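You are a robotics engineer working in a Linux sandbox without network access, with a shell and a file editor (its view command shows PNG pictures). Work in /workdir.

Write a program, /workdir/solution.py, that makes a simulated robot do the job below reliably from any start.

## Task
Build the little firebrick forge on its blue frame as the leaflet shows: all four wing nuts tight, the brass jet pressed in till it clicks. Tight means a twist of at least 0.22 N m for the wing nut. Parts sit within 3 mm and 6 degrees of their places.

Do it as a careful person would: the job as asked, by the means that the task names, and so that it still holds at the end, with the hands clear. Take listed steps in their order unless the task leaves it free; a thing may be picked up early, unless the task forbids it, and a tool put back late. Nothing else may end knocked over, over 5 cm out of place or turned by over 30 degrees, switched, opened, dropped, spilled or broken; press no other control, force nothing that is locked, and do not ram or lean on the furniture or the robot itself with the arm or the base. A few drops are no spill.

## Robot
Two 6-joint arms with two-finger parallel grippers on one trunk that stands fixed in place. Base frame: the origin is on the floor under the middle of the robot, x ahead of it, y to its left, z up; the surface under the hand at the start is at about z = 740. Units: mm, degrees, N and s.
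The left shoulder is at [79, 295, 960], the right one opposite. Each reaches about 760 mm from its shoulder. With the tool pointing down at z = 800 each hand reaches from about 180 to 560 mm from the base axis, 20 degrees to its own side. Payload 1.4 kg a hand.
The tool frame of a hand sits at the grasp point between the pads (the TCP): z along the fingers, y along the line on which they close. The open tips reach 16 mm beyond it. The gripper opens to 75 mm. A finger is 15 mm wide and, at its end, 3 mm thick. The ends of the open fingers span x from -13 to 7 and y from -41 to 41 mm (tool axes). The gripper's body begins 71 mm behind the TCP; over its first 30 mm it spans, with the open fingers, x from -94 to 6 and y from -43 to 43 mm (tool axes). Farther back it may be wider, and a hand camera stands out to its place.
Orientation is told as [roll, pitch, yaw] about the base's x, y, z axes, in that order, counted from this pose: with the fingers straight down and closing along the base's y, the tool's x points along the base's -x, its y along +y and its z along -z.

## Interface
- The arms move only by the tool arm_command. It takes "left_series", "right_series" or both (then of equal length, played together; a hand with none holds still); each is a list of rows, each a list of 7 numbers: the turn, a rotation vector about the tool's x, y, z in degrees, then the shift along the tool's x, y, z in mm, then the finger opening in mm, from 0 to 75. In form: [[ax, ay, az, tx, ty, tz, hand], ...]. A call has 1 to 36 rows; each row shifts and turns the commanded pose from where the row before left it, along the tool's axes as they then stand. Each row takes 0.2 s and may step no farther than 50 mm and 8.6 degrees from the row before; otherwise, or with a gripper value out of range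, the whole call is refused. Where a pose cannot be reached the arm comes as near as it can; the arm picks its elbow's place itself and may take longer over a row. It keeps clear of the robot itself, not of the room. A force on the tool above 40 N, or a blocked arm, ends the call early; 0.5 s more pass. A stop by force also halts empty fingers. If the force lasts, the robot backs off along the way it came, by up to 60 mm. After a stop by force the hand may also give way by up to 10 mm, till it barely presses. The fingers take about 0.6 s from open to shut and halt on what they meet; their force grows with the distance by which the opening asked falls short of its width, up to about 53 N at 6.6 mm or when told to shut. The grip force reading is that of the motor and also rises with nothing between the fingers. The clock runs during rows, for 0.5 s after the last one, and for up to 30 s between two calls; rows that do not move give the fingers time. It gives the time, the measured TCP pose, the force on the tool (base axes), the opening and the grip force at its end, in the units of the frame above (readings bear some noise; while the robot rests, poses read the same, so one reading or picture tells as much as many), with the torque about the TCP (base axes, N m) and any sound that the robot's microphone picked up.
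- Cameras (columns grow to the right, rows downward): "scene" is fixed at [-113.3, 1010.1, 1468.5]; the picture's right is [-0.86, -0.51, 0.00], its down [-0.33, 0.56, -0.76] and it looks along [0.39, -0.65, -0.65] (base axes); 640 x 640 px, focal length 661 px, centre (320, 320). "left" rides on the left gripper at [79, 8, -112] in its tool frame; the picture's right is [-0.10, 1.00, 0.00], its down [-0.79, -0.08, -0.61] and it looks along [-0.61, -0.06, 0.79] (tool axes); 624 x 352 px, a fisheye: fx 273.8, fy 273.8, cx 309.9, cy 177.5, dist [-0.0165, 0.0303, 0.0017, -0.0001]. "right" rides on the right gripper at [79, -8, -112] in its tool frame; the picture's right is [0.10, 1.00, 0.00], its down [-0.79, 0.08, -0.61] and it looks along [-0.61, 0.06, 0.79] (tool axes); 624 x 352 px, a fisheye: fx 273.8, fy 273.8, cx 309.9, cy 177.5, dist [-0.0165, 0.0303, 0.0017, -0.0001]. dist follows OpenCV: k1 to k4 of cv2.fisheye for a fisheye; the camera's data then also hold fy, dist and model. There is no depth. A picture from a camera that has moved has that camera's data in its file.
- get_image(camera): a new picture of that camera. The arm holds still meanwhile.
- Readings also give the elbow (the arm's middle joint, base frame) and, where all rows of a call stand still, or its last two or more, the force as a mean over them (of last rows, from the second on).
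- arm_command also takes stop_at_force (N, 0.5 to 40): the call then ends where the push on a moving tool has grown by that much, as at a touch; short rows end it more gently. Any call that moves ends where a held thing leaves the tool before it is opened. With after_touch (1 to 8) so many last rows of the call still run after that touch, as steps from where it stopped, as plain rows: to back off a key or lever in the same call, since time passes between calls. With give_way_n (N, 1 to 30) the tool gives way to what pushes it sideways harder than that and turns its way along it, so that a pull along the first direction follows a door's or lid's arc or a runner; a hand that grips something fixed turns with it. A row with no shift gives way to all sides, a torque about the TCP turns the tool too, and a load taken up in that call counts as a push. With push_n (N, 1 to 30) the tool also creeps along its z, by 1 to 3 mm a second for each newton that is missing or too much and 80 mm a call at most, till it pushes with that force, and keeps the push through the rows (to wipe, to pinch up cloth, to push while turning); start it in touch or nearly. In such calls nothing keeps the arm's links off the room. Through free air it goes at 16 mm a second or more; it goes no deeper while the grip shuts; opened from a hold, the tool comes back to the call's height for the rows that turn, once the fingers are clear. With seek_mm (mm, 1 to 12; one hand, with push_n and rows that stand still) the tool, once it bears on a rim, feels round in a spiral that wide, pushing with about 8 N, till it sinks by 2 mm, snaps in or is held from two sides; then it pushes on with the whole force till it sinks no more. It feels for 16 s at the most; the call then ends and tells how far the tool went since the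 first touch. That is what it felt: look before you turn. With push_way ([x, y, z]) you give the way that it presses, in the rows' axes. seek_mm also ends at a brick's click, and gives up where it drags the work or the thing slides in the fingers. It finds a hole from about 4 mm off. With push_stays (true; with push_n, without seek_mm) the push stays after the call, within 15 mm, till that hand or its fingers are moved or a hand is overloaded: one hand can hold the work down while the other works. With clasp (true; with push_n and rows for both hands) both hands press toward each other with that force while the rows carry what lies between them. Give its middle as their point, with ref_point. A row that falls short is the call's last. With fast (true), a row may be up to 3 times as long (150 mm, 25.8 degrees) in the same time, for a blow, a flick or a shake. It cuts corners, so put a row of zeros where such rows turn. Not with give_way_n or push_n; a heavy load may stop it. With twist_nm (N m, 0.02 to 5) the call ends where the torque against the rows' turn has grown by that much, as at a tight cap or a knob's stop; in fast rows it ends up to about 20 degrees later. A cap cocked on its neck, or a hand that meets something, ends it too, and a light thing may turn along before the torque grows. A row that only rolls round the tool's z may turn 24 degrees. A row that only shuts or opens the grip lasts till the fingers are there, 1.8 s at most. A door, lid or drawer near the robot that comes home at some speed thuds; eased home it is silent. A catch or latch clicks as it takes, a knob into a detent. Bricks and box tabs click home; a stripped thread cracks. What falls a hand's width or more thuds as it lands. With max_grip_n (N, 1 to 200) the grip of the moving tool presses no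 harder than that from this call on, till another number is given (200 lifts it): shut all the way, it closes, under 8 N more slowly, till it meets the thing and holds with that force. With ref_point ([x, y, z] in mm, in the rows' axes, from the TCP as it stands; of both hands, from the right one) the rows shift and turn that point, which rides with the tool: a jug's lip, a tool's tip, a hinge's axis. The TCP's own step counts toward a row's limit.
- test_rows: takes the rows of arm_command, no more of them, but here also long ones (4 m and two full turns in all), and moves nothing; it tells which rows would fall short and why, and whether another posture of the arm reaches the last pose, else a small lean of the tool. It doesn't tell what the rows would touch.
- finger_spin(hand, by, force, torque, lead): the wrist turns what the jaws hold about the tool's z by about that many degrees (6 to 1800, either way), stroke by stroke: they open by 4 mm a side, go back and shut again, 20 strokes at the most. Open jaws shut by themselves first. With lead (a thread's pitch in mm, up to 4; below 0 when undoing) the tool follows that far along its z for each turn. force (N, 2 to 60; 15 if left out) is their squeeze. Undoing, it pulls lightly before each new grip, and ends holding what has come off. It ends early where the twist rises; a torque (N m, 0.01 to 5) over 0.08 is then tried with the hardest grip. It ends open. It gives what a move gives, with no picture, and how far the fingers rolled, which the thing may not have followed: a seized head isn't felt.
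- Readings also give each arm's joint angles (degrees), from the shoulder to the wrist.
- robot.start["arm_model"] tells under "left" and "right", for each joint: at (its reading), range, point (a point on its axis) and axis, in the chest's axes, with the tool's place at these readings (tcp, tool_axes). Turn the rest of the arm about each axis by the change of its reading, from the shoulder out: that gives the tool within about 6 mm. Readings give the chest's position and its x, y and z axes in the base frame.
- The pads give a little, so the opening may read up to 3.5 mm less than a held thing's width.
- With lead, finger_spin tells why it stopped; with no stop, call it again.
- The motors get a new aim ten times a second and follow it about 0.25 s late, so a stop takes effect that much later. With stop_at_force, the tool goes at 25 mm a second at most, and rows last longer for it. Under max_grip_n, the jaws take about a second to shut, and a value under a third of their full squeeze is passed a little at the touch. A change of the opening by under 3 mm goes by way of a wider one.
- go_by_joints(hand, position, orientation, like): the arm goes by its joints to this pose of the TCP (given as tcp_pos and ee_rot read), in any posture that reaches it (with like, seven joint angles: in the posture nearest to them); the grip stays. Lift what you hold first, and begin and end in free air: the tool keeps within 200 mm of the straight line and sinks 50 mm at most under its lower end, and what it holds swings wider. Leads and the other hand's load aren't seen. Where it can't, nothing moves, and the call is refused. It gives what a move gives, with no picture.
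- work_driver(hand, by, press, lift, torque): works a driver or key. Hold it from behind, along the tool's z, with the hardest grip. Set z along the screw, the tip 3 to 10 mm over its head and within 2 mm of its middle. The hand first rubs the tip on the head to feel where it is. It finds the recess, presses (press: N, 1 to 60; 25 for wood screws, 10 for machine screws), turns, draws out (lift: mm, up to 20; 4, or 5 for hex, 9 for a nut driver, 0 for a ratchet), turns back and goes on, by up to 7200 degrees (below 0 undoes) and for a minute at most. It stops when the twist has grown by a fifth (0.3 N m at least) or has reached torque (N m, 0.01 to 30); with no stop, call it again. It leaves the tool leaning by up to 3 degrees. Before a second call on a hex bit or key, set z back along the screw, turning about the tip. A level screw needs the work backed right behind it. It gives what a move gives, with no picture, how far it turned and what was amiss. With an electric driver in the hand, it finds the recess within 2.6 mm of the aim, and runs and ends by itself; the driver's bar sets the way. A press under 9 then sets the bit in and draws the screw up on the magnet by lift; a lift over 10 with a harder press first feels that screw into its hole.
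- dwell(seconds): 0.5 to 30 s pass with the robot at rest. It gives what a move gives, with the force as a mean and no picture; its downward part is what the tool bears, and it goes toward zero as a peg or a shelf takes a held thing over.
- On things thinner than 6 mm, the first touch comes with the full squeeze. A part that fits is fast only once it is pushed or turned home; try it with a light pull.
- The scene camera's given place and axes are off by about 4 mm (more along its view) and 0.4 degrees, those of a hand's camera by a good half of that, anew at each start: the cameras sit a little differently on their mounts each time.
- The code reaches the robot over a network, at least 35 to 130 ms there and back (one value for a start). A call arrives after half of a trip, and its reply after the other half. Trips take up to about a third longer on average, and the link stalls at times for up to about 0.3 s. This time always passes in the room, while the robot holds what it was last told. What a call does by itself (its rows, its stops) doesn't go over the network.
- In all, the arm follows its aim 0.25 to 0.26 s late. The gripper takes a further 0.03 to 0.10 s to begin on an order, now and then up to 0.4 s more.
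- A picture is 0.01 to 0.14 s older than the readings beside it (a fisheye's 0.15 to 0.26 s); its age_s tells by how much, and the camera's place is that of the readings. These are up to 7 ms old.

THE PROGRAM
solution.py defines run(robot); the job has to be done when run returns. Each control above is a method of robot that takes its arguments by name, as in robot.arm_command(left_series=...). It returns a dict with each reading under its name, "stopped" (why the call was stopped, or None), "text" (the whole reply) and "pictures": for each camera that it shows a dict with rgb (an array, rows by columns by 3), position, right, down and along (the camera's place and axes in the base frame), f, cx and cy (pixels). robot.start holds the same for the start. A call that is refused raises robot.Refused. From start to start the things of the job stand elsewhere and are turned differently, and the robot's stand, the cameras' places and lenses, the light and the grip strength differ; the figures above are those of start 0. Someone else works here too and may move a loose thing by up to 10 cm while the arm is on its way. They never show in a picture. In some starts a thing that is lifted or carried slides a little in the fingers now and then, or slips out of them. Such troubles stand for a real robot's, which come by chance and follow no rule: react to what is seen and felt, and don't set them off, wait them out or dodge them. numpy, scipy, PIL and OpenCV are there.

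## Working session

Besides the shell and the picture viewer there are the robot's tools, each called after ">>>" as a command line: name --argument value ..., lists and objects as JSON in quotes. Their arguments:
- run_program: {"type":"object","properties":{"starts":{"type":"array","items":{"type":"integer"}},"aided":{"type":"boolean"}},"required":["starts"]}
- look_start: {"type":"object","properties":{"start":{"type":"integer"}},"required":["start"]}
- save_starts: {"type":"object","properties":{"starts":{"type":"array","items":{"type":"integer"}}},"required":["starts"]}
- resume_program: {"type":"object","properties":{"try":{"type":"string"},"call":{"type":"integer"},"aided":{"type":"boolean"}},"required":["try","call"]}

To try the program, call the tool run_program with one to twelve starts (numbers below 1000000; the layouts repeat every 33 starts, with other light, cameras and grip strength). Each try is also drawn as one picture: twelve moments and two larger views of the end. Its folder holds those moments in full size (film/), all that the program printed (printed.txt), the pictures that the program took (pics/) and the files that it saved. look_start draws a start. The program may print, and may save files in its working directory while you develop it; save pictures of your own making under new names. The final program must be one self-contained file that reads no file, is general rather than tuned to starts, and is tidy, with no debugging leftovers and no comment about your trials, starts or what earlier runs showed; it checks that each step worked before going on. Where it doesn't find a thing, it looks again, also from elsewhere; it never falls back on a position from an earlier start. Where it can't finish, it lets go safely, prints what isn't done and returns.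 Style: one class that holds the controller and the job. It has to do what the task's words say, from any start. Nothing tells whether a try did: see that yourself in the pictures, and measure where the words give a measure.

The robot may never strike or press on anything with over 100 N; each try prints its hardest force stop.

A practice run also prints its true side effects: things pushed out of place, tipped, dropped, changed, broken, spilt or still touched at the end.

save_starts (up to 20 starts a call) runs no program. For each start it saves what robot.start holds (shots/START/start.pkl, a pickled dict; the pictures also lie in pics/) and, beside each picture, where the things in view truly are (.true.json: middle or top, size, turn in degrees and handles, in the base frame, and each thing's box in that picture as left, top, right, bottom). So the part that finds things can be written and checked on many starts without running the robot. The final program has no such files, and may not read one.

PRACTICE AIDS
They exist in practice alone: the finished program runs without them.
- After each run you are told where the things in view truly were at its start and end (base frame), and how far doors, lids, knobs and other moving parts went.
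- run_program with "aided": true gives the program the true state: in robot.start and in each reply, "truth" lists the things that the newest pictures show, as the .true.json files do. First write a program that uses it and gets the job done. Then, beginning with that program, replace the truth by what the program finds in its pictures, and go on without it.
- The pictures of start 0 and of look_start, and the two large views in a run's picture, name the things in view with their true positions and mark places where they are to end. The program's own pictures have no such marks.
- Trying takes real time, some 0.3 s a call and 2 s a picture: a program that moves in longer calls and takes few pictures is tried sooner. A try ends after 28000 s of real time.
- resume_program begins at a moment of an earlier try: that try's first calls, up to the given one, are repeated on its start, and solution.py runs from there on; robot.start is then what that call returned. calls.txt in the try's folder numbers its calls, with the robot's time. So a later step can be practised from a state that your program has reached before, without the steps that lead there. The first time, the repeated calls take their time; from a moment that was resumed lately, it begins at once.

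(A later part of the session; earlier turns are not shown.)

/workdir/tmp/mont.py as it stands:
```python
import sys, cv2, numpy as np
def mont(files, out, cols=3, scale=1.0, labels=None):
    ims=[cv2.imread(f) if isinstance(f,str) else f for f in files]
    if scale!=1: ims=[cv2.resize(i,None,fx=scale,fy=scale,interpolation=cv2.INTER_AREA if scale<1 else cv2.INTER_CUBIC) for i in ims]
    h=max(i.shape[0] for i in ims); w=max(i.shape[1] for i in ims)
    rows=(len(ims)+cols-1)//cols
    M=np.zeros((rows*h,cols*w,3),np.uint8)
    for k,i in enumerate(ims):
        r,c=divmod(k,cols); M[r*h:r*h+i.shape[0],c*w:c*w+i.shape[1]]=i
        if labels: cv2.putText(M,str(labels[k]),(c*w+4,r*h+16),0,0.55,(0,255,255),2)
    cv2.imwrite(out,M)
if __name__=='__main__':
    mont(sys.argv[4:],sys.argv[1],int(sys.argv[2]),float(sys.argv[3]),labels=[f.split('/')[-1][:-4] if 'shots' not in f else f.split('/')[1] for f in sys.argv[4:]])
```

View /workdir/tmp/m.png

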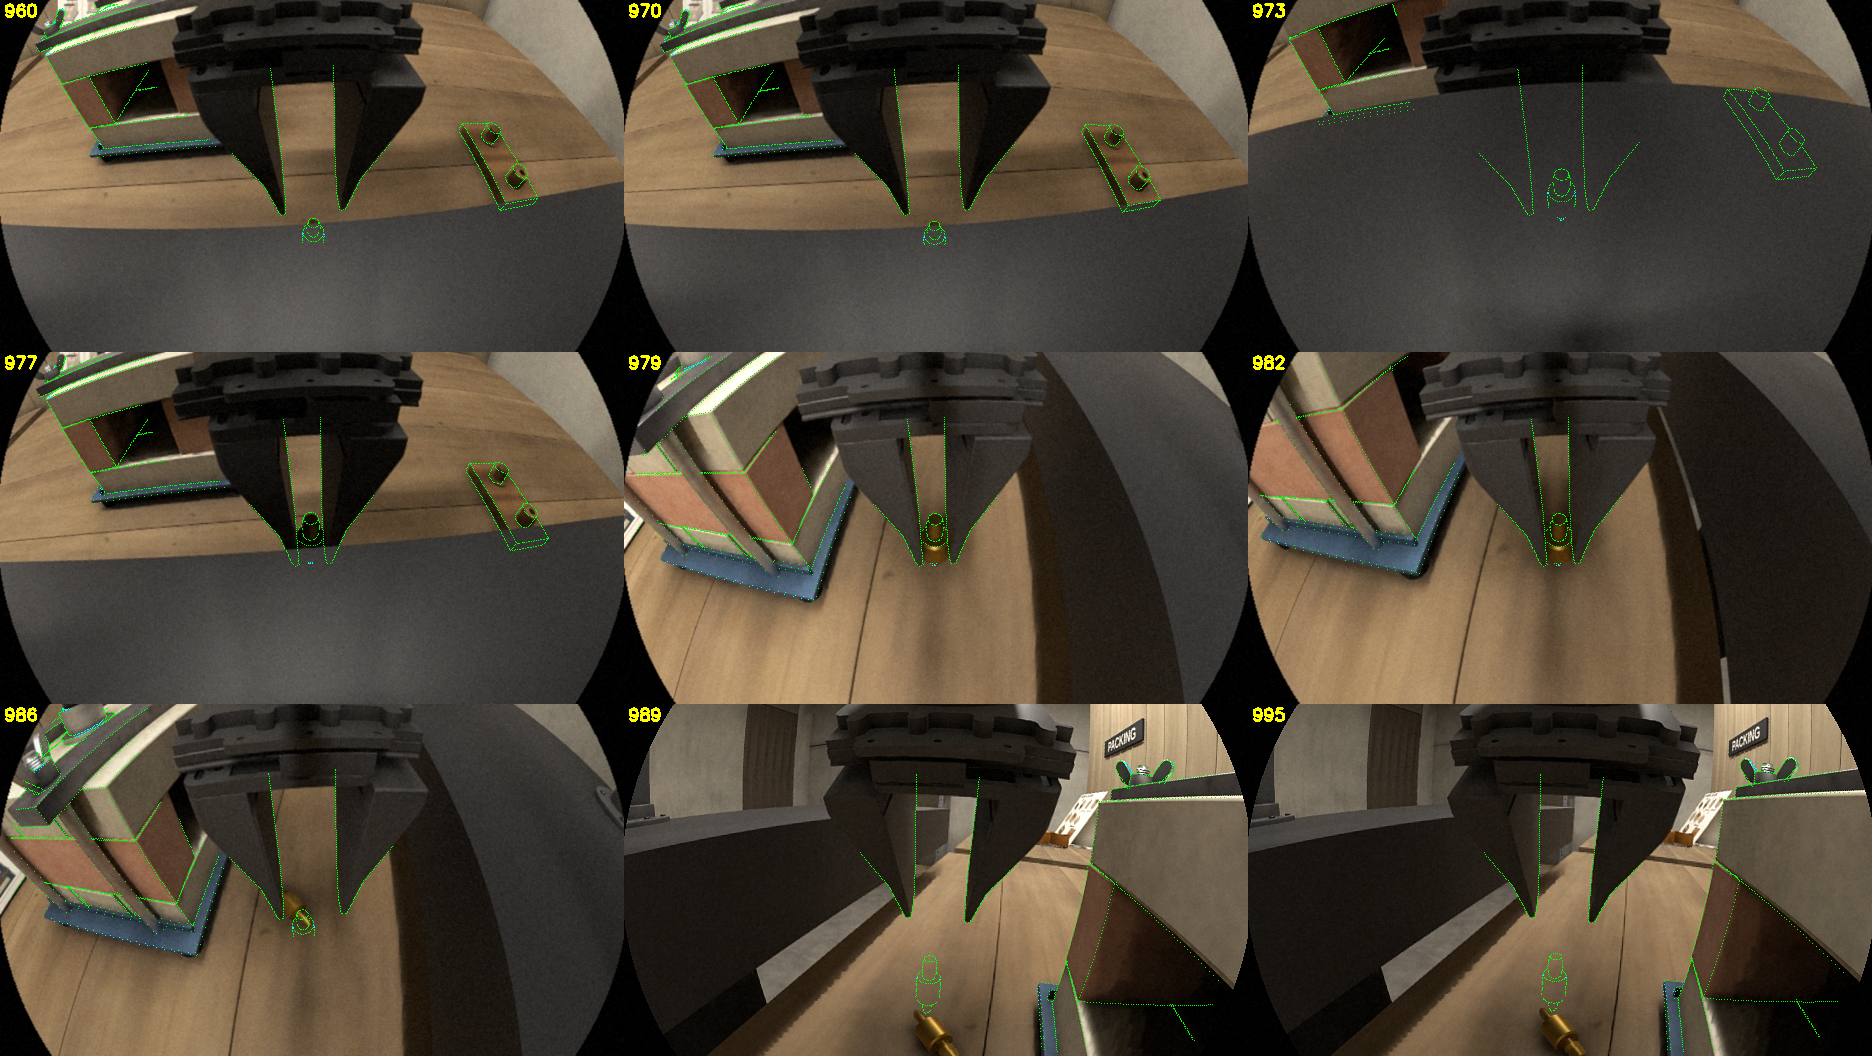

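```bash
cd /workdir
grep -h -B2 -A14 "left the tool" runs/047_start105/log.txt | cut -c1-170; grep -l "left the tool" runs/*/log.txt; cat src/a_geom.py | sed -n 1,219p
```

```text
[490 729]   stroke 0 22 14.80 [ 0.2  0.4 -0.2  0.3 -0.4 -0.8] 0.15 [ 0.5 -0.4  2.5]
[494 742]   stroke 0 22 14.80 [ 0.3  1.  -1.2  1.1 -0.4 -0.6] 0.11 [-0.6  0.2  2.4]
[497 748] stop stopped in row 1 (right hand): the held thing left the tool; the commanded pose is now the measured one
[499 756]   stroke 0 22 14.80 [ 0.2  0.4 -0.3  0.3 -0.2 -0.6] 0.11 [-0.  -0.5  2.6]
[503 769]   stroke 0 22 14.60 [ 0.3  1.2 -1.6  1.5 -0.6 -1. ] 0.18 [0.2 0.6 2. ]
[507 782] stop stopped in row 20 (right hand): the torque grew by the amount asked; the commanded pose is now the measured one
[508 783]   stroke 0 19 14.10 [ 0. -0. -0. -0.  0. -0.] 0.00 [0.  0.2 0.7]
[509 785]   tighten 20 13.70 [ 0.   0.8 -0.6  0.9 -0.3 -2.1] 0.40 0.37
[510 786]   tighten 21 13.70 [ 0.1  0.8 -0.6  0.9 -0.4 -2.7] 0.50 0.35
[511 788]   tighten 22 13.70 [ 0.   0.2  0.4  0.  -0.2 -2.8] 0.52 0.46
[514 790]   see frame 55 0.56 0.96
[514 790]   nut [ 81.8  55.1 150.5] 0.68
[517 797]   stroke 3 13 12.70 [-0.3  0.7 -0.3 -0.4  0.8  1. ] -0.19 [ 3.   1.  -0.7]
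[520 799]   see frame 116 0.61 0.73
[520 799]   nut [ 82.1  55.1 151.3] 0.62
[527 822] DONE nut [ 0.1  0.1 -6.2]
[527 822] CHECKPOINT part 13, nut 23:30:36 70
--
[593 990]   stroke 0 24 12.70 [-0.1  1.3 -0.5  0.2  1.1 -0.5] 0.09 [-3.2 -0.4 -2.4]
[597 1004]   stroke 0 24 12.70 [-0.2  1.3 -0.6  0.1  1.  -0.1] 0.02 [-1.2 -1.2 -2.4]
[600 1011] stop stopped in row 1 (left hand): the held thing left the tool; the commanded pose is now the measured one
[604 1014]   see frame 43 0.75 0.98
[604 1014]   nut [-82.2  55.1 152.3] 0.80
[607 1027]   stroke 0 24 7.20 [ 0.   1.   0.5 -0.8  1.  -0.7] 0.13 [-3.8 -0.9 -5.1]
[610 1029]   see frame 217 0.71 0.69
[610 1029]   nut [-82.2  55.3 152.2] 0.83
[613 1042]   stroke 6 24 13.50 [ 0.1  0.2  0.2 -0.2  0.3 -0.5] 0.09 [-1.4 -0.1  2. ]
[617 1056]   stroke 0 24 13.90 [ 0.   0.5 -0.3  0.1  0.5 -0.8] 0.14 [-0.9 -1.1  2.2]
[621 1072]   stroke 0 24 7.20 [ 0.   1.8 -0.8  0.5  0.6 -0.6] 0.11 [-2.7  0.  -5.1]
[624 1074]   see frame 218 0.82 0.70
[624 1074]   nut [-82.3  55.4 151.2] 0.82
[627 1083] stop stopped in row 9 (left hand): the torque grew by the amount asked; the commanded pose is now the measured one
[628 1083]   stroke 11 17 13.50 [ 0.  -0.   0.  -0.   0.   0.1] -0.02 [2.9 0.  2.6]
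[629 1085]   tighten 18 13.50 [-0.1  0.3 -0.3  0.2 -0.6 -1.4] 0.25 0.22
[632 1087]   see frame 166 0.76 0.72
--
[793 1420]   nut [ 82.4 -55.3 150.8] 0.73
[796 1431]   stroke 9 24 12.00 [-0.1  1.5 -0.8  0.3 -0.9 -0.2] 0.03 [ 2.7 -0.2 -3.5]
[800 1440] stop stopped in row 5 (right hand): the held thing left the tool; the commanded pose is now the measured one
[801 1441]   stroke 0 3 7.20 [-0.   0.  -0.   0.1 -0.   0. ] -0.00 [-1.2  0.4 -6.3]
[804 1443]   see frame 118 0.67 0.76
[804 1443]   nut [ 82.2 -55.5 151.1] 0.69
[807 1452] stop stopped in row 11 (right hand): the torque grew by the amount asked; the commanded pose is now the measured one
[808 1453]   stroke 0 9 13.50 [ 0. -0.  0.  0. -0.  0.] -0.00 [0.8 0.5 1.2]
[809 1454]   tighten 10 13.50 [ 0.  -0.8  0.2 -0.4 -0.4 -1.8] 0.32 0.25
[810 1456]   tighten 11 13.50 [ 0.1 -0.7  0.2 -0.4 -0.5 -2.1] 0.38 0.28
[811 1457]   tighten 12 13.50 [ 0.1 -0.5  0.2 -0.2 -0.7 -2.4] 0.44 0.32
[812 1459]   tighten 13 13.50 [ 0.1 -0.3  0.1 -0.2 -0.7 -2.6] 0.46 0.39
[813 1460]   tighten 14 13.50 [ 0.1 -0.2  0.  -0.2 -0.8 -2.7] 0.48 0.36
[814 1461]   tighten 15 13.50 [-0.  -0.  -0.3  0.3 -0.6 -2.4] 0.43 0.38
[815 1463]   tighten 16 13.50 [-0.   0.1 -0.4  0.3 -0.7 -2.9] 0.52 0.43
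[816 1464]   tighten 17 13.70 [-0.2  0.1 -0.1 -0.1 -0.3 -2.8] 0.51 0.42
[817 1466]   tighten 18 13.90 [-0.1  0.2 -0.2 -0.2 -0.4 -2.4] 0.43 0.33
--
[1023 1895]   inhand [0.8 0.2 0.9] [ 0.1 -0.   0.2]
[1023 1895] BRING [402.7  10.4 950.9] [ 43.1  25.8  70.9  56.6  -4.5 -11.4]
[1024 1898] stop stopped in row 7 (right hand): the held thing left the tool; the commanded pose is now the measured one
[1025 1898] SETBACK part 18, bell the bell is not in the hand
[1028 1900]   see frame 276 0.78 0.76 bored 46 0.84 0.83
[1032 1903]   see frame 166 0.67 0.67 ~ bell! 309 0.04 0.00 pipe 77 0.88 0.57 nozzle 159 0.81 0.81
[1032 1903] CHECKPOINT part 18, bell 23:58:25 111
[1032 1903] LOST bell 10 [ 416.  -297.6  933.6]
[1032 1903] SEARCH bell [ 416.  -297.6  740. ]
[1034 1907]   see frame 113 0.71 0.75
[1034 1907] SEARCH bell [ 416.  -297.6  740. ]
[1036 1910]   see frame 276 0.78 0.74
[1036 1910] candidate bell [ 415.  -292.6] 0.00 0.77
[1036 1910] confirm bell [ 415.  -292.6] 0.84
[1036 1910] FETCH bell 24.13 [7, 6]
[1036 1910] PICK bell right [ 408.1 -292.5  790. ] tilt 36 [ 2.8  0.  36.3] [  1.1  16.7 142.  -14.1  -0.1  -1.3]
[1038 1913]   see frame 210 0.84 0.78 bell 330 0.79 1.00
runs/016_start18/log.txt
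runs/039_start44/log.txt
runs/039_start45/log.txt
runs/039_start52/log.txt
runs/039_start55/log.txt
runs/047_start102/log.txt
runs/047_start105/log.txt
runs/047_start119/log.txt
runs/047_start127/log.txt
"""Builds the firebrick forge with two soft arms and their hand cameras.

The arms' readings are off by several degrees, so one Kalman filter estimates the errors of both
arms together with the poses of all parts, by fitting the parts' edges in every picture.
Lengths are in mm and joint angles in degrees; a pose is a 4 x 4 matrix.
"""
import itertools
from types import SimpleNamespace

import cv2
import numpy as np

cv2.setNumThreads(1)

HANDS = ('left', 'right')
EX, EY, EZ = np.eye(3)
DEG = np.pi / 180
Record = type('Record', (SimpleNamespace,), dict(__eq__=object.__eq__, __hash__=object.__hash__))


# ---------------------------------------------------------------- poses

def norm(v):
    return np.sqrt((np.asarray(v) ** 2).sum(-1))


def unit(v):
    return v / (norm(v)[..., None] + 1e-12)


def wrap(angle, period=360):
    return (angle + period / 2) % period - period / 2


def shift(x=0., y=0., z=0.):
    T = np.tile(np.eye(4), np.broadcast(x, y, z).shape + (1, 1))
    T[..., 0, 3], T[..., 1, 3], T[..., 2, 3] = x, y, z
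    return T


def turn(axis, angle):
    """Turn by angle (one or many) about the axis 'x', 'y' or 'z'."""
    i = ('xyz'.index(axis) + 1) % 3
    j = (i + 1) % 3
    c, s = np.cos(np.radians(angle)), np.sin(np.radians(angle))
    T = np.tile(np.eye(4), np.shape(angle) + (1, 1))
    T[..., i, i], T[..., i, j], T[..., j, i], T[..., j, j] = c, -s, s, c
    return T


def inverse(T):
    out = np.array(T)
    out[..., :3, :3] = np.swapaxes(T[..., :3, :3], -1, -2)
    out[..., :3, 3] = -(out[..., :3, :3] @ T[..., :3, 3:])[..., 0]
    return out


def apply(T, points):
    """The points as moved by one pose, or by each of a stack of poses."""
    if T.ndim == 2:
        return points @ T[:3, :3].T + T[:3, 3]
    return points @ np.swapaxes(T[..., :3, :3], -1, -2) + T[..., None, :3, 3]


def motion(step):
    """The pose given by a shift and a rotation vector in radians."""
    T = shift(*step[:3])
    T[:3, :3] = cv2.Rodrigues(np.array(step[3:], float))[0]
    return T


def step_between(A, B):
    """Shift and rotation vector, in A's axes, that lead from pose A to pose B."""
    D = inverse(A) @ B
    return np.r_[D[:3, 3], cv2.Rodrigues(D[:3, :3])[0].ravel()]


def skew(v):
    return np.array([[0, -v[2], v[1]], [v[2], 0, -v[0]], [-v[1], v[0], 0]])


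def adjoint(T):
    """Carries a small motion from T's own axes into the axes that T is given in."""
    A = np.zeros((6, 6))
    A[:3, :3] = A[3:, 3:] = T[:3, :3]
    A[:3, 3:] = skew(T[:3, 3]) @ T[:3, :3]
    return A


def heading(T):
    return np.degrees(np.arctan2(T[1, 0] - T[0, 1], T[0, 0] + T[1, 1]))


def lean(T):
    return np.degrees(np.arccos(np.clip(T[2, 2], -1, 1)))


def line(A, B, pace=10.):
    """Poses on the straight way from A (left out) to B, at most pace apart."""
    step = step_between(A, B)
    n = int(max(norm(step[:3]), 250 * norm(step[3:])) / pace) + 1
    return np.array([A @ motion(step * k / n) for k in range(1, n + 1)])


def course(*corners):
    """Shifts along a way that leads from nought through these corners."""
    corners = shift(*np.transpose([(0, 0, 0), *corners]))
    return np.vstack([corners[:1], *(line(A, B, 14.) for A, B in zip(corners, corners[1:]))])


# ---------------------------------------------------------------- the arms

DOWN = np.diag([-1., 1., -1., 1.])
SHOULDER, UPPER_ARM, FOREARM, WRIST_LINK = 20., 264., (245., 60.), 74.
WRIST_TO_TCP = shift(-44., 0, -166.3) @ DOWN
JOINT_LOW = np.array([-100., -60., 8., -81., -81., -116.])
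JOINT_HIGH = np.array([100., 118., 175., 82., 81., 116.])
STIFFNESS = np.array([80., 80., 80., 40., 10., 10.]) * DEG      # N m per degree
FRICTION = np.array([.25, .9, .4, .3, .35, .35])                # degrees that a moving joint trails


def link_poses(base, q):
    q = np.moveaxis(np.asarray(q, float), -1, 0)
    links = [shift(*base) @ turn('z', q[0])]
    for link in (shift(SHOULDER) @ turn('y', q[1]),
                 shift(z=UPPER_ARM) @ turn('y', q[2] - 90),
                 shift(FOREARM[0], 0, FOREARM[1]) @ turn('y', q[3] - 90),
                 shift(z=-WRIST_LINK) @ turn('x', q[4]),
                 turn('z', q[5])):
        links.append(links[-1] @ link)
    return links


def forward(base, q, joints=False):
    """Tool poses at the joint angles q; with joints, also a point on each axis and the axes."""
    links = link_poses(base, q)
    tool = links[-1] @ WRIST_TO_TCP
    if not joints:
        return tool
    points = np.stack([T[..., :3, 3] for T in links], -2)
    axes = np.stack([T[..., :3, k] for T, k in zip(links, (2, 1, 1, 1, 0, 2))], -2)
    return tool, points, axes


def backward(base, T):
    """Joint angles for tool poses, and by how many degrees they keep off the nearest limit."""
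    W = T @ inverse(WRIST_TO_TCP)
    x, y, z = np.moveaxis(W[..., :3, 3] - base, -1, 0)
    bearing = np.degrees(np.arctan2(y, x))
    M = turn('z', -bearing) @ W
    pitch = np.arctan2(M[..., 0, 2], M[..., 2, 2])
    out = np.hypot(x, y) - SHOULDER + WRIST_LINK * np.sin(pitch)
    up = z + WRIST_LINK * np.cos(pitch)
    forearm = np.hypot(*FOREARM)
    cos_bend = (out ** 2 + up ** 2 - UPPER_ARM ** 2 - forearm ** 2) / (2 * UPPER_ARM * forearm)
    bend = np.arccos(np.clip(cos_bend, -1, 1))
    inner = np.arctan2(forearm * np.sin(bend), UPPER_ARM + forearm * np.cos(bend))
    shoulder = np.degrees(np.arctan2(out, up) - inner)
    elbow = np.degrees(bend + np.arctan2(FOREARM[1], FOREARM[0]))
    q = np.stack([bearing, shoulder, elbow, np.degrees(pitch) + 180 - shoulder - elbow,
                  -np.degrees(np.arcsin(np.clip(M[..., 1, 2], -1, 1))),
                  np.degrees(np.arctan2(M[..., 1, 0], M[..., 1, 1]))], -1)
    spare = np.minimum(q - JOINT_LOW, JOINT_HIGH - q).min(-1)
    return q, np.minimum(spare, (np.degrees(bend) - 12) / 2)


def jacobian(base, q):
    """Motion of the tool, in its own axes, for one degree at each joint."""
    T, points, axes = forward(base, q, joints=True)
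    R = T[:3, :3]
    return np.vstack([(np.cross(axes, T[:3, 3] - points) @ R).T, (axes @ R).T]) * DEG


def joint_torques(base, q, point, force):
    """Torques in N m that a force at a point puts on the joints."""
    _, points, axes = forward(base, q, joints=True)
    return (np.cross(point - points, force) * axes).sum(1) / 1000


def own_weight_torques(base, q):
    T, points, axes = forward(base, q, joints=True)
    masses = ((1.3, points[1:3].mean(0)), (1., points[2:4].mean(0)),
              (.45, points[4] + 40 * axes[4]), (.4, points[5] + 35 * T[:3, 2]),
              (.6, points[5] + 75 * T[:3, 2]))
    torques = np.zeros(6)
    for n, (mass, centre) in enumerate(masses, 2):
        arm = centre - points[:n]
        torques[:n] += mass * 9.81e-3 * (arm[:, 0] * axes[:n, 1] - arm[:, 1] * axes[:n, 0])
    return torques


def tool_pose(base, bearing, reach, z, tilt=0., roll=0.):
    """A tool pose told from the arm's first axis; tilt leans the fingers outward."""
    return (shift(base[0], base[1], z) @ turn('z', bearing) @ shift(reach)
            @ turn('y', -tilt) @ turn('z', roll) @ DOWN)


def eased(path, pace, least=2, swing=8.2):
    """Joint angles for each row on a way through the path, with a soft start and end."""
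    poses = forward((0, 0, 0), path)
    steps = np.array([step_between(A, B) for A, B in zip(poses, poses[1:])])
    costs = np.r_[0, np.cumsum(np.maximum(norm(steps[:, :3]) / pace,
                                          norm(steps[:, 3:]) / DEG / min(pace / 2, swing)) + 1e-9)]
    for rows in itertools.count(least):
        speeds = np.minimum(np.minimum(np.arange(rows), np.arange(rows)[::-1]) * .35 + .2, 1)
        if speeds.sum() > costs[-1]:
            marks = np.cumsum(speeds) / speeds.sum() * costs[-1]
            return np.array([np.interp(marks, costs, angles) for angles in np.transpose(path)]).T


def cheapest_way(costs):
    """The nodes on the cheapest way from node 0 to node 1, or None."""
    left = np.where(np.arange(len(costs)) == 1, 0, np.inf)
    for _ in range(5):
        left = np.minimum(left, (costs + left).min(1))
    way = [0]
    while way[-1] != 1 and left[0] < np.inf:
        way.append(int((costs[way[-1]] + left).argmin()))
    return way if len(way) > 1 else None
```

```bash
cd /workdir; cat dev/tr2.py; for s in 102 105 110 113 119 127; do echo == $s; n=$(grep "DONE nozzle" runs/047_start$s/log.txt | head -1 | sed 's/\[\([0-9]*\) .*/\1/'); grep "DONE nozzle\|DONE pipe\|DONE bell\|DONE jet\|END nozzle\|END pipe\|END bell\|END jet\|END bored" runs/047_start$s/log.txt | cut -c1-70; done; python dev/tr2.py 047_start110 900 bored,nozzle,pipe,bell 2>&1 | awk 'NR%6==0' | cut -c1-200 | head -20
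```

```text
# tr2.py RUN: true path of each built thing (frame axes), printed when it changes by >= 2 mm/deg
import sys; sys.path.insert(0,'/workdir/dev')
from tr import *
tracks={}; F=[]
first=int(sys.argv[2]) if len(sys.argv)>2 else 0
for n,t,L in records(f'/workdir/runs/{sys.argv[1]}/truth.pkl'):
    r=n>=first and inframe(L)
    if not r: continue
    v=np.r_[r[0],r[1]]
    if not F or np.abs(v-F[-1][1]).max()>=2: F.append((n,v))
    for z,k,x,y,a,ti in r[2]:
        key=(k,int(round(x/55)),int(round(y/55)),0 if k=='nut' else round(z/16))
        tracks.setdefault(key,[]).append((n,np.array([x,y,z,a if k in('flat','bored','long','short','bar','nut') else ti or 0])))
print('frame',' '.join('%d:%s'%(n,v.astype(int).tolist()) for n,v in F))
end=max(v[-1][0] for v in tracks.values())
for key,v in tracks.items():
    if len(v)<8 or (len(sys.argv)>3 and key[0] not in sys.argv[3]): continue
    if key[0]=='nut': v=[x for x in v if x[1][2]<=161]
    if not v: continue
    o=[v[0]]
    for x in v[1:]:
        if np.abs(wrap(x[1]-o[-1][1],180)).max()>=2 or x is v[-1]: o.append(x)
    if v[-1][0]>end-300: print(key[0],' '.join('%d:%s'%(n,str(p.tolist()).replace(' ','')) for n,p in o[-7:]))
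== 102
[1003 1894] DONE nozzle [ 1.2 -1.2  0.6]
[1031 1931] DONE pipe [ 1.  -2.4  0.9]
[1053 1960] DONE bell [ 0.9 -2.5  1.1]
[1076 1990] DONE jet [ 0.4 -2.7  1.2]
[1082 2003] END bored [ 0.  -1.   0.8] 0.19 0
[1082 2003] END nozzle [ 0.3 -2.4  1. ] 0.67 0
[1082 2003] END pipe [ 1.3 -2.3  1.3] 0.45 0
[1082 2003] END bell [ 1.3 -1.9  1.2] 0.64 0
[1082 2003] END jet [ 1.2 -1.5  0.6] 0.95 0
== 105
[992 1856] DONE nozzle [-1.6  0.5  0.6]
[1011 1881] DONE pipe [-1.2  0.4  0.9]
[1057 1936] DONE bell [-0.6  1.   0.9]
[1079 1969] DONE jet [-1.2 -0.   1. ]
[1086 1984] END bored [-0.8 -0.6  0.6] 0.23 0
[1086 1984] END nozzle [-0.9  0.3  0.7] 0.52 0
[1086 1984] END pipe [-0.7  1.1  1. ] 0.83 0
[1086 1984] END bell [0.1 0.9 1.3] 1.32 0
[1086 1984] END jet [0.7 0.5 0.9] 1.88 0
== 110
[988 1770] DONE nozzle [2.  2.2 1. ]
[1008 1795] DONE pipe [3.2 2.6 1.3]
[1043 1839] DONE bell [1.6 1.6 1.1]
[1067 1869] DONE jet [2.8 3.3 1.2]
[1074 1885] END bored [0.6 1.1 1. ] 0.12 0
[1074 1885] END nozzle [2.5 2.  1.2] 0.38 0
[1074 1885] END pipe [2.2 1.  0.6] 1.97 0
[1074 1885] END bell [0.6 1.8 1.5] 2.00 0
[1074 1885] END jet [-0.3  1.5  1. ] 1.98 0
== 113
[1040 1924] DONE nozzle [-0.6 -0.5  0.5]
[1066 1954] DONE pipe [-0.  -0.7  0.6]
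[1087 1982] DONE bell [-1.   0.4  0.4]
[1111 2016] DONE jet [-0.  -0.5  0.6]
[1117 2031] END bored [-0.5  0.7  0.5] 0.40 0
[1117 2031] END nozzle [-0.2 -0.2  0.6] 0.39 0
[1117 2031] END pipe [-1.   1.2  0.6] 0.52 0
[1117 2031] END bell [-1.1  0.5  0.8] 0.72 0
[1117 2031] END jet [-1.3  0.2  0.5] 0.72 0
== 119
[978 1857] DONE nozzle [-0.  -0.1  1. ]
[996 1883] DONE pipe [0.4 0.2 1.2]
[1041 1944] DONE bell [-0.5  0.1  0.9]
[1063 1975] DONE jet [1.1 3.4 1.3]
[1070 1994] END bored [0.2 0.2 1.2] 0.47 0
[1070 1994] END nozzle [0.6 0.2 1.5] 0.25 0
[1070 1994] END pipe [0.5 0.6 1.1] 2.23 0
[1070 1994] END bell [-0.7  2.4  1.2] 1.29 0
[1070 1994] END jet [-0.7  2.6  0.2] 1.13 0
== 127
[918 1747] DONE nozzle [ 0.4 -0.4  0.5]
[937 1773] DONE pipe [ 1.8 -0.6  0.9]
[956 1799] DONE bell [ 0.7 -0.3  0.8]
bell 1019:[7,5,264,2] 1022:[4,3,253,1] 1030:[2,3,253,1] 1035:[2,2,253,1]
```

```bash
cd /workdir; cat dev/nuts.py; python - <<'E'
import pickle,glob
def load(f):
    out=[]; h=open(f,'rb')
    while True:
        try: out.append(pickle.load(h))
        except EOFError: return out
for r in sorted(glob.glob('runs/047_*')):
    M=load(r+'/moves.pkl')
    L=open(r+'/log.txt').read().splitlines()
    a=min(int(l[1:].split()[0]) for l in L if 'TURN' in l); b=max(int(l[1:].split()[0]) for l in L if 'DONE nut' in l)
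    print(r,[(m[0],m[7]) for m in M if a<m[0]<b and not m[8] and (17<m[7]<27 or 31<m[7]<45 or m[7]<11)])
E
```

```text
# nuts.py RUN... : one line per screw_down
import sys,re,pickle,glob
for run in sys.argv[1:]:
  for d in sorted(glob.glob(f'/workdir/runs/{run}*')):
    op={}
    with open(d+'/moves.pkl','rb') as h:
        while True:
            try: m=pickle.load(h); op[m[0]]=m[7]
            except EOFError: break
    out=None; last=''
    for l in open(d+'/log.txt'):
        m=re.match(r'\[(\d+) (\d+)\] +(\S+) ?(.*)',l)
        if not m: continue
        n,w,r=int(m[1]),m[3],re.sub(r'\[[^\]]*\]','V',m[4]).split()
        if w=='TURN': out=[f'{d[-8:]} {n} {r[0][0]}{r[2]}/{r[4]}:']; last=w
        elif out is None: continue
        elif w=='stroke': out.append('.' if r[0]=='0' and int(r[1])>15 and abs(float(r[4]))<.26 and float(r[2])>11 else f' s{r[0]}-{r[1]}'+('' if 11<float(r[2])<17 else f'(!{r[2]})')+(f'={r[4]}' if abs(float(r[4]))>=.26 else '')); last=w
        elif w=='tighten': out.append(f' {r[3][1:]}'+(f'/{r[4][1:]}' if float(r[3])>=.52 else '')+('' if 11<float(r[1])<17 else f'(!{r[1]})')); last=w
        elif w=='nut':
            if last=='nut': out.append(f' X{op.get(n-3,0):.0f}')
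            last=w; z=m[4].replace(']',' ').replace('[',' ').split()
            if z[-1]=='None': out.append(' blind')
        elif w in('DONE','SETBACK') or w=='dwell' or (w=='CHECKPOINT' and r[0]!='screw'):
            pass
        if out and (w in('DONE','SETBACK')): print(''.join(out),w=='SETBACK' and m[4] or ''); out=None
        if w=='TURN':
            if 'prev' in dir() and prev is not None and prev is not out: print(''.join(prev))
        prev=out
runs/047_start102 [(540, 7.2), (541, 7.2), (702, 24.7), (703, 24.7), (707, 24.7), (708, 24.7), (712, 24.7), (713, 24.7), (717, 25.1), (718, 25.1)]
runs/047_start105 [(601, 7.2), (602, 7.2), (607, 7.2), (608, 7.2), (621, 7.2), (622, 7.2), (790, 7.2), (791, 7.2), (801, 7.2), (802, 7.2)]
runs/047_start110 []
runs/047_start113 [(663, 7.3), (664, 7.3)]
runs/047_start119 []
runs/047_start127 []
```

```bash
cd /workdir; awk -F'[][ ]' '$2>=692 && $2<=730' runs/047_start102/log.txt | cut -c1-170; CROP=210,110,420,290 python dev/ov.py 047_start102 2 4 700 -700 705 710 715 720 -720
```

```text
[695 1195] TURN right 32.88 25 tilt 14 [34.6 40.  65.4 74.6 16.8 92.4] [ 34.8  39.2  66.7  72.  -11.1 -87.9]
[695 1195] CHECKPOINT screw 23:38:50 101
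[698 1202]   see frame 93 0.66 0.76
[700 1204]   see frame 113 0.64 0.75
[700 1204]   nut [ 81.5  54.6 151.1] 0.72
[705 1210]   see frame 164 0.67 0.69
[705 1210]   nut [ 82.   55.  151.2] 0.72
[710 1216]   see frame 157 0.64 0.70
[710 1216]   nut [ 82.3  55.1 151.8] 0.70
[715 1223]   see frame 166 0.62 0.65
[715 1223]   nut [ 82.3  54.6 151.9] 0.70
[720 1229]   see frame 164 0.66 0.69
[720 1229]   nut [ 81.9  54.8 151.1] 0.69
[723 1235] stop stopped in row 4 (right hand): the torque grew by the amount asked; the commanded pose is now the measured one
[724 1236]   stroke 6 7 12.90 [-0.1  0.1 -0.   0.   0.1  0.1] -0.02 [1.6 0.  0.1]
[725 1238]   tighten 8 12.90 [-0.2 -0.5 -0.1 -0.3 -0.1 -1.8] 0.32 0.31
[726 1239]   tighten 9 12.50 [-0.1 -0.5 -0.  -0.3 -0.3 -2.1] 0.38 0.35
[727 1240]   tighten 10 12.50 [-0.  -0.1 -0.3 -0.1 -0.4 -2.5] 0.44 0.38
[728 1242]   tighten 11 12.50 [ 0.  -0.1 -0.1 -0.3 -0.7 -3.3] 0.59 0.49
```

View /workdir/tmp/m.png

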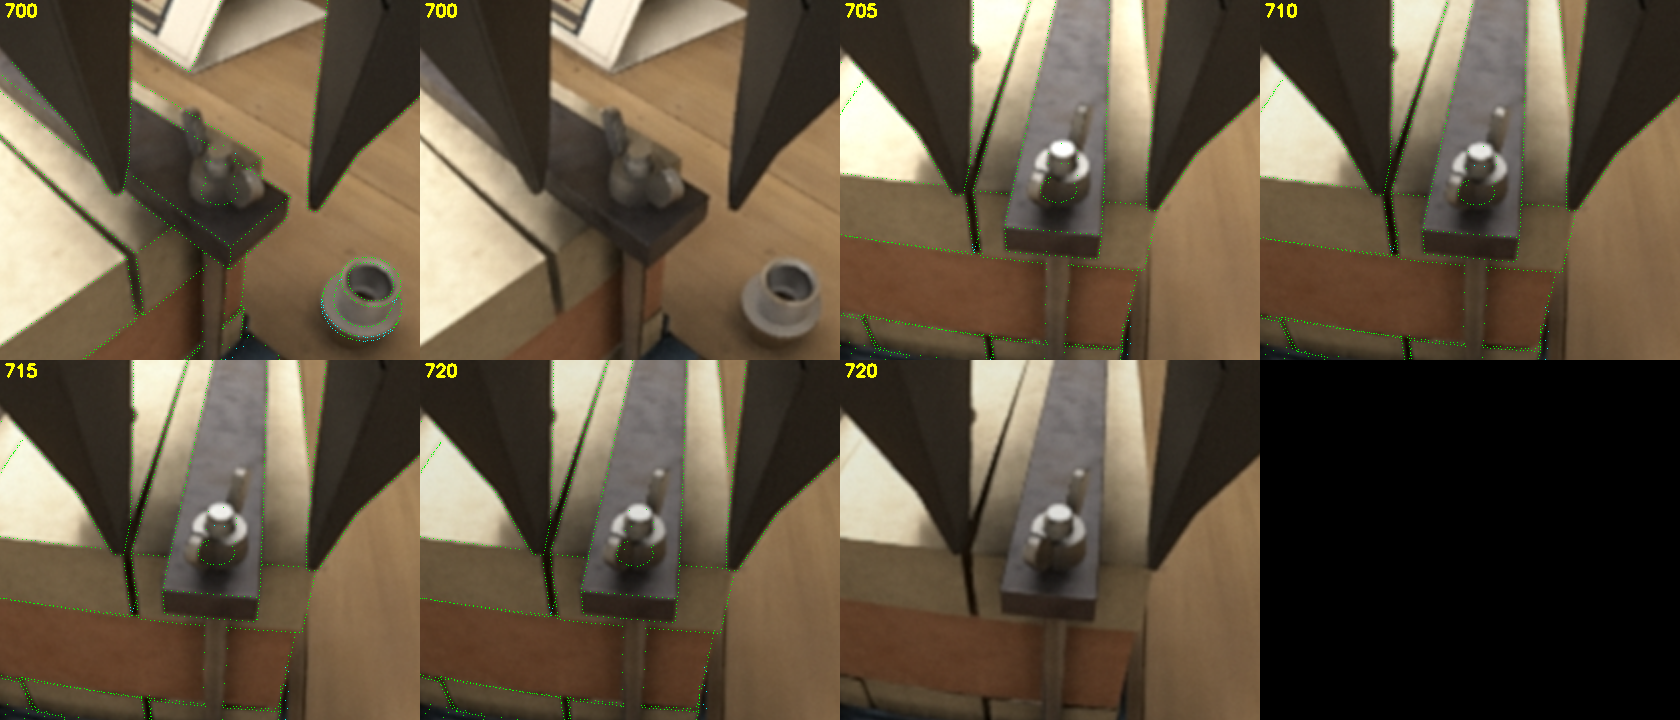

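```bash
cd /workdir; cat dev/ed.py; cat dev/lib.py; cat dev/sim.py; cat dev/sims.sh
```

```text
# tiny editing helper
def rep(f, a, b, n=1):
    f = '/workdir/src/' + f if '/' not in f else f
    s = open(f).read()
    assert s.count(a) == n, (f, s.count(a), a[:70])
    open(f, 'w').write(s.replace(a, b))
def between(f, a, z, b):
    f = '/workdir/src/' + f if '/' not in f else f
    s = open(f).read()
    assert s.count(a) == 1, (f, s.count(a), a[:70])
    i = s.index(a); j = s.index(z, i + 1) if z else len(s)
    open(f, 'w').write(s[:i] + b + s[j:])
import pickle,sys,glob,os,time
os.environ['OPENBLAS_NUM_THREADS']='1'
sys.path.insert(0,'/workdir/tmp')
from mont import mont
_src=''.join(open(f).read() for f in sorted(glob.glob('/workdir/src/*.py')))
if not os.path.exists('/workdir/tmp/forge.py') or open('/workdir/tmp/forge.py').read()!=_src: open('/workdir/tmp/forge.py','w').write(_src)
from forge import *
np.set_printoptions(precision=2,suppress=True,linewidth=220)
KIND={'forge frame':'frame','flat firebrick':'flat','bored firebrick':'bored','long firebrick':'long','short firebrick':'short','clamp bar':'bar','burner nozzle':'nozzle','burner pipe':'pipe','air bell':'bell','wing nut':'nut','burner rest':'rest'}
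def truepose(t):
    k=KIND[t['name']]; return shift(*t['centre'][:2],t['foot_top_z'][0])@turn('z',t['yaw']+90*(k=='long'))
def overlay(b,view,scale=2,things=None,crop=None):
    im=cv2.resize(view.rgb[:,:,::-1],None,fx=scale,fy=scale,interpolation=cv2.INTER_CUBIC)
    back=inverse(view.camera)
    L=[(SHAPES[t.kind],back@b.where(t),b.blockers(view,t)) for t in (things or b.things)]+[(f,back@T,[]) for f,T,g in view.robot[1:3]]
    for form,M,o in L:
        try: e=visible_edges(view.lens,form,M,o)
        except Exception as ex: continue
        for p,c in zip(((e.pixels+.5)*scale-.5).round().astype(int),e.crowded): im[p[1]:p[1]+1+scale//5,p[0]:p[0]+1+scale//5]=(255,255,0) if c else (0,255,0)
    if crop is not None:
        u=project(view.lens,apply(back,np.array(crop[0],float))); r=int(crop[1]*scale)
        im=cv2.getRectSubPix(im,(2*r,2*r),tuple(float(x) for x in np.round(u*scale)+.5))
    return im[::-1,::-1].copy()
# kinematic dry run of the planning: sim.py 'range(33)' [seed]
import sys; sys.path.insert(0,'/workdir/dev')
from lib import *
import json,traceback,collections
def layout(s):
    L=[]
    for f in glob.glob(f'/workdir/shots/{s}/**/*.true.json',recursive=True):
        d=json.load(open(f)); d=d if isinstance(d,list) else d['things']
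        for t in d:
            k=KIND.get(t['name'],'jet' if 'jet' in t['name'] else None)
            if k is None: continue
            T=truepose(t) if k!='jet' else shift(*t['centre'][:2],740)
            if not any(k==a and norm(T[:2,3]-B[:2,3])<5 for a,B in L): L.append((k,T))
    return L
FORMS = [PALM, CAMERA_ARM, *FINGERS.values(), *ARM_LINKS]
class Pk(pickle.Pickler):
    def persistent_id(s, o):
        if o is Record: return 'R'
        for k, f in enumerate(FORMS):
            if o is f: return k
class Un(pickle.Unpickler):
    def persistent_load(s, k): return Record if k == 'R' else FORMS[k]
class Sim(ForgeBuilder):
    def __init__(s,n,seed=0):
        st=pickle.load(open(f'/workdir/shots/{n}/start.pkl','rb')); ForgeBuilder.__init__(s,Record(start=st,Refused=KeyboardInterrupt))
        s.log=[]; s.nrows=0
        f=sorted(glob.glob(f'/workdir/runs/04[345]_start{n+66}/ck_2*.pkl'))[-1]
        s.__dict__.update(Un(open(f,'rb')).load())
        rng=np.random.default_rng(n+100*seed)
        if seed:
            for a in s.arms: a.errors=USUAL_ERRORS+ERROR_CAUSES@rng.normal(size=30); s.refresh(a)
    def trace(s,*w):
        s.log.append(' '.join('%.1f'%x if isinstance(x,float) else str(x) for x in w))
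    def play(s,orders,**k):
        for a,rows in orders.items():
            if rows[-1] is a.q: rows=[a.q+a.lag]
            a.aim=forward(a.base,rows[-1]); q=np.array(rows[-1]); a.q=q+s.load_torques(a,q)/STIFFNESS; a.lag=q-a.q
            a.opening=max(a.grip,HOLDS[a.held.kind].width if a.held else 0); s.refresh(a)
        s.nrows+=max(len(r) for r in orders.values())+3
        return True
    def goto(s,a,T):
        q=s.order(a,s.posture(a,T)[0]); s.play({a:[q]})
    def settle(s,a,goal,*x,**k): s.goto(a,goal); return 0
    def anchor(s,a): pass
    def sight_nut(s,a,nut): nut.pose=shift(*nut.pose[:2,3],151)
    def turn_nut(s,*a): pass
    def click_in(s,a,p): pass
    def shove(s,a,row,half,axis,sign,goal): [setattr(r,'pose',s.built[r].pose.copy()) for r in row]; s.goto(a,goal)
    def observe(s,*a,**k): return True
    def check_grip(s,a): a.opening=HOLDS[a.held.kind].width
    def square_up(s,t,o): ForgeBuilder.square_up(s,t,HOLDS[t.kind].width)
    def sink(s,a,target,h,f): s.straight_rows(a,s.tool_for(a,target,h[-1])); s.goto(a,s.tool_for(a,target,0))
    def relax(s,a): pass
    def level(s,*a): pass
    def seat(s,a,p): s.goto(a,s.tool_for(a,s.target(p))); a.held.pose=inverse(a.tool)@s.aligned(a.held,s.target(p))
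    def carry(s,*a):
        ForgeBuilder.carry(s,*a)
    def move_frame(s,site):
        p=s.play
        def play(o,**k):
            r=p(o,**k)
            for a in o: a.opening=max(a.opening,7)
            return r
        s.play=play
        try: ForgeBuilder.move_frame(s,site)
        finally: del s.play
if __name__=='__main__':
  for n in eval(sys.argv[1]):
    t0=time.time(); b=Sim(n,int(sys.argv[2]) if len(sys.argv)>2 else 0); msg='ok'
    try:
        b.prepare_site(); b.views=[Record(lens=make_lens(b.robot.start['pictures']['left']))]
        for p in b.places:
            b.build(p)
            if p.kind=='long':
                w=list(b.built)[-1]
                for d in (3,-3):
                    w.pose=shift(0,d)@w.pose
                    if not b.push(w,1): msg+=' nowallpush%d'%d; w.pose=p.pose.copy()
        b.review()
        bored=b.support('nozzle')
        for d in (3,-3):
            bored.pose=shift(d)@bored.pose
            if not b.push(bored,0): msg+=' nopush'
        for a in b.arms: b.travel({a:b.home(a)})
    except Setback as e: msg=f'{e} @{[f.name for f in traceback.extract_tb(e.__traceback__)][1:]} '+[l for l in b.log if l[0]!=' '][-1][:70]
    if 'ok' not in msg[:2]: Pk(open(f'/workdir/tmp/fail_{n}.pkl','wb')).dump({k:v for k,v in b.__dict__.items() if k not in ('robot','views')})
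    print(n,b.frame.pose[:2,3].round(),round(heading(b.frame.pose)),len(b.built),msg,'parks',[l.split()[1] for l in b.log if l.startswith(('PARK','RAKE'))],'turn',[l.split()[3]+'/'+l.split()[5] for l in b.log if l.startswith('TURN')],'push',[l.split()[7] if 'inf' not in l else 'X' for l in b.log if l.startswith('PUSH')],'%.0fs'%(time.time()-t0),flush=True)
    if os.environ.get('V'): print('\n'.join(l for l in b.log if l[0]!=' '))
cd /workdir; (timeout 560 python dev/sim.py "list($1)[::2]" $2 > tmp/o1.txt 2>&1 & timeout 560 python dev/sim.py "list($1)[1::2]" $2 > tmp/o2.txt 2>&1; wait); cat tmp/o1.txt tmp/o2.txt | sort -n | tr -d "'" | cut -c1-230
```

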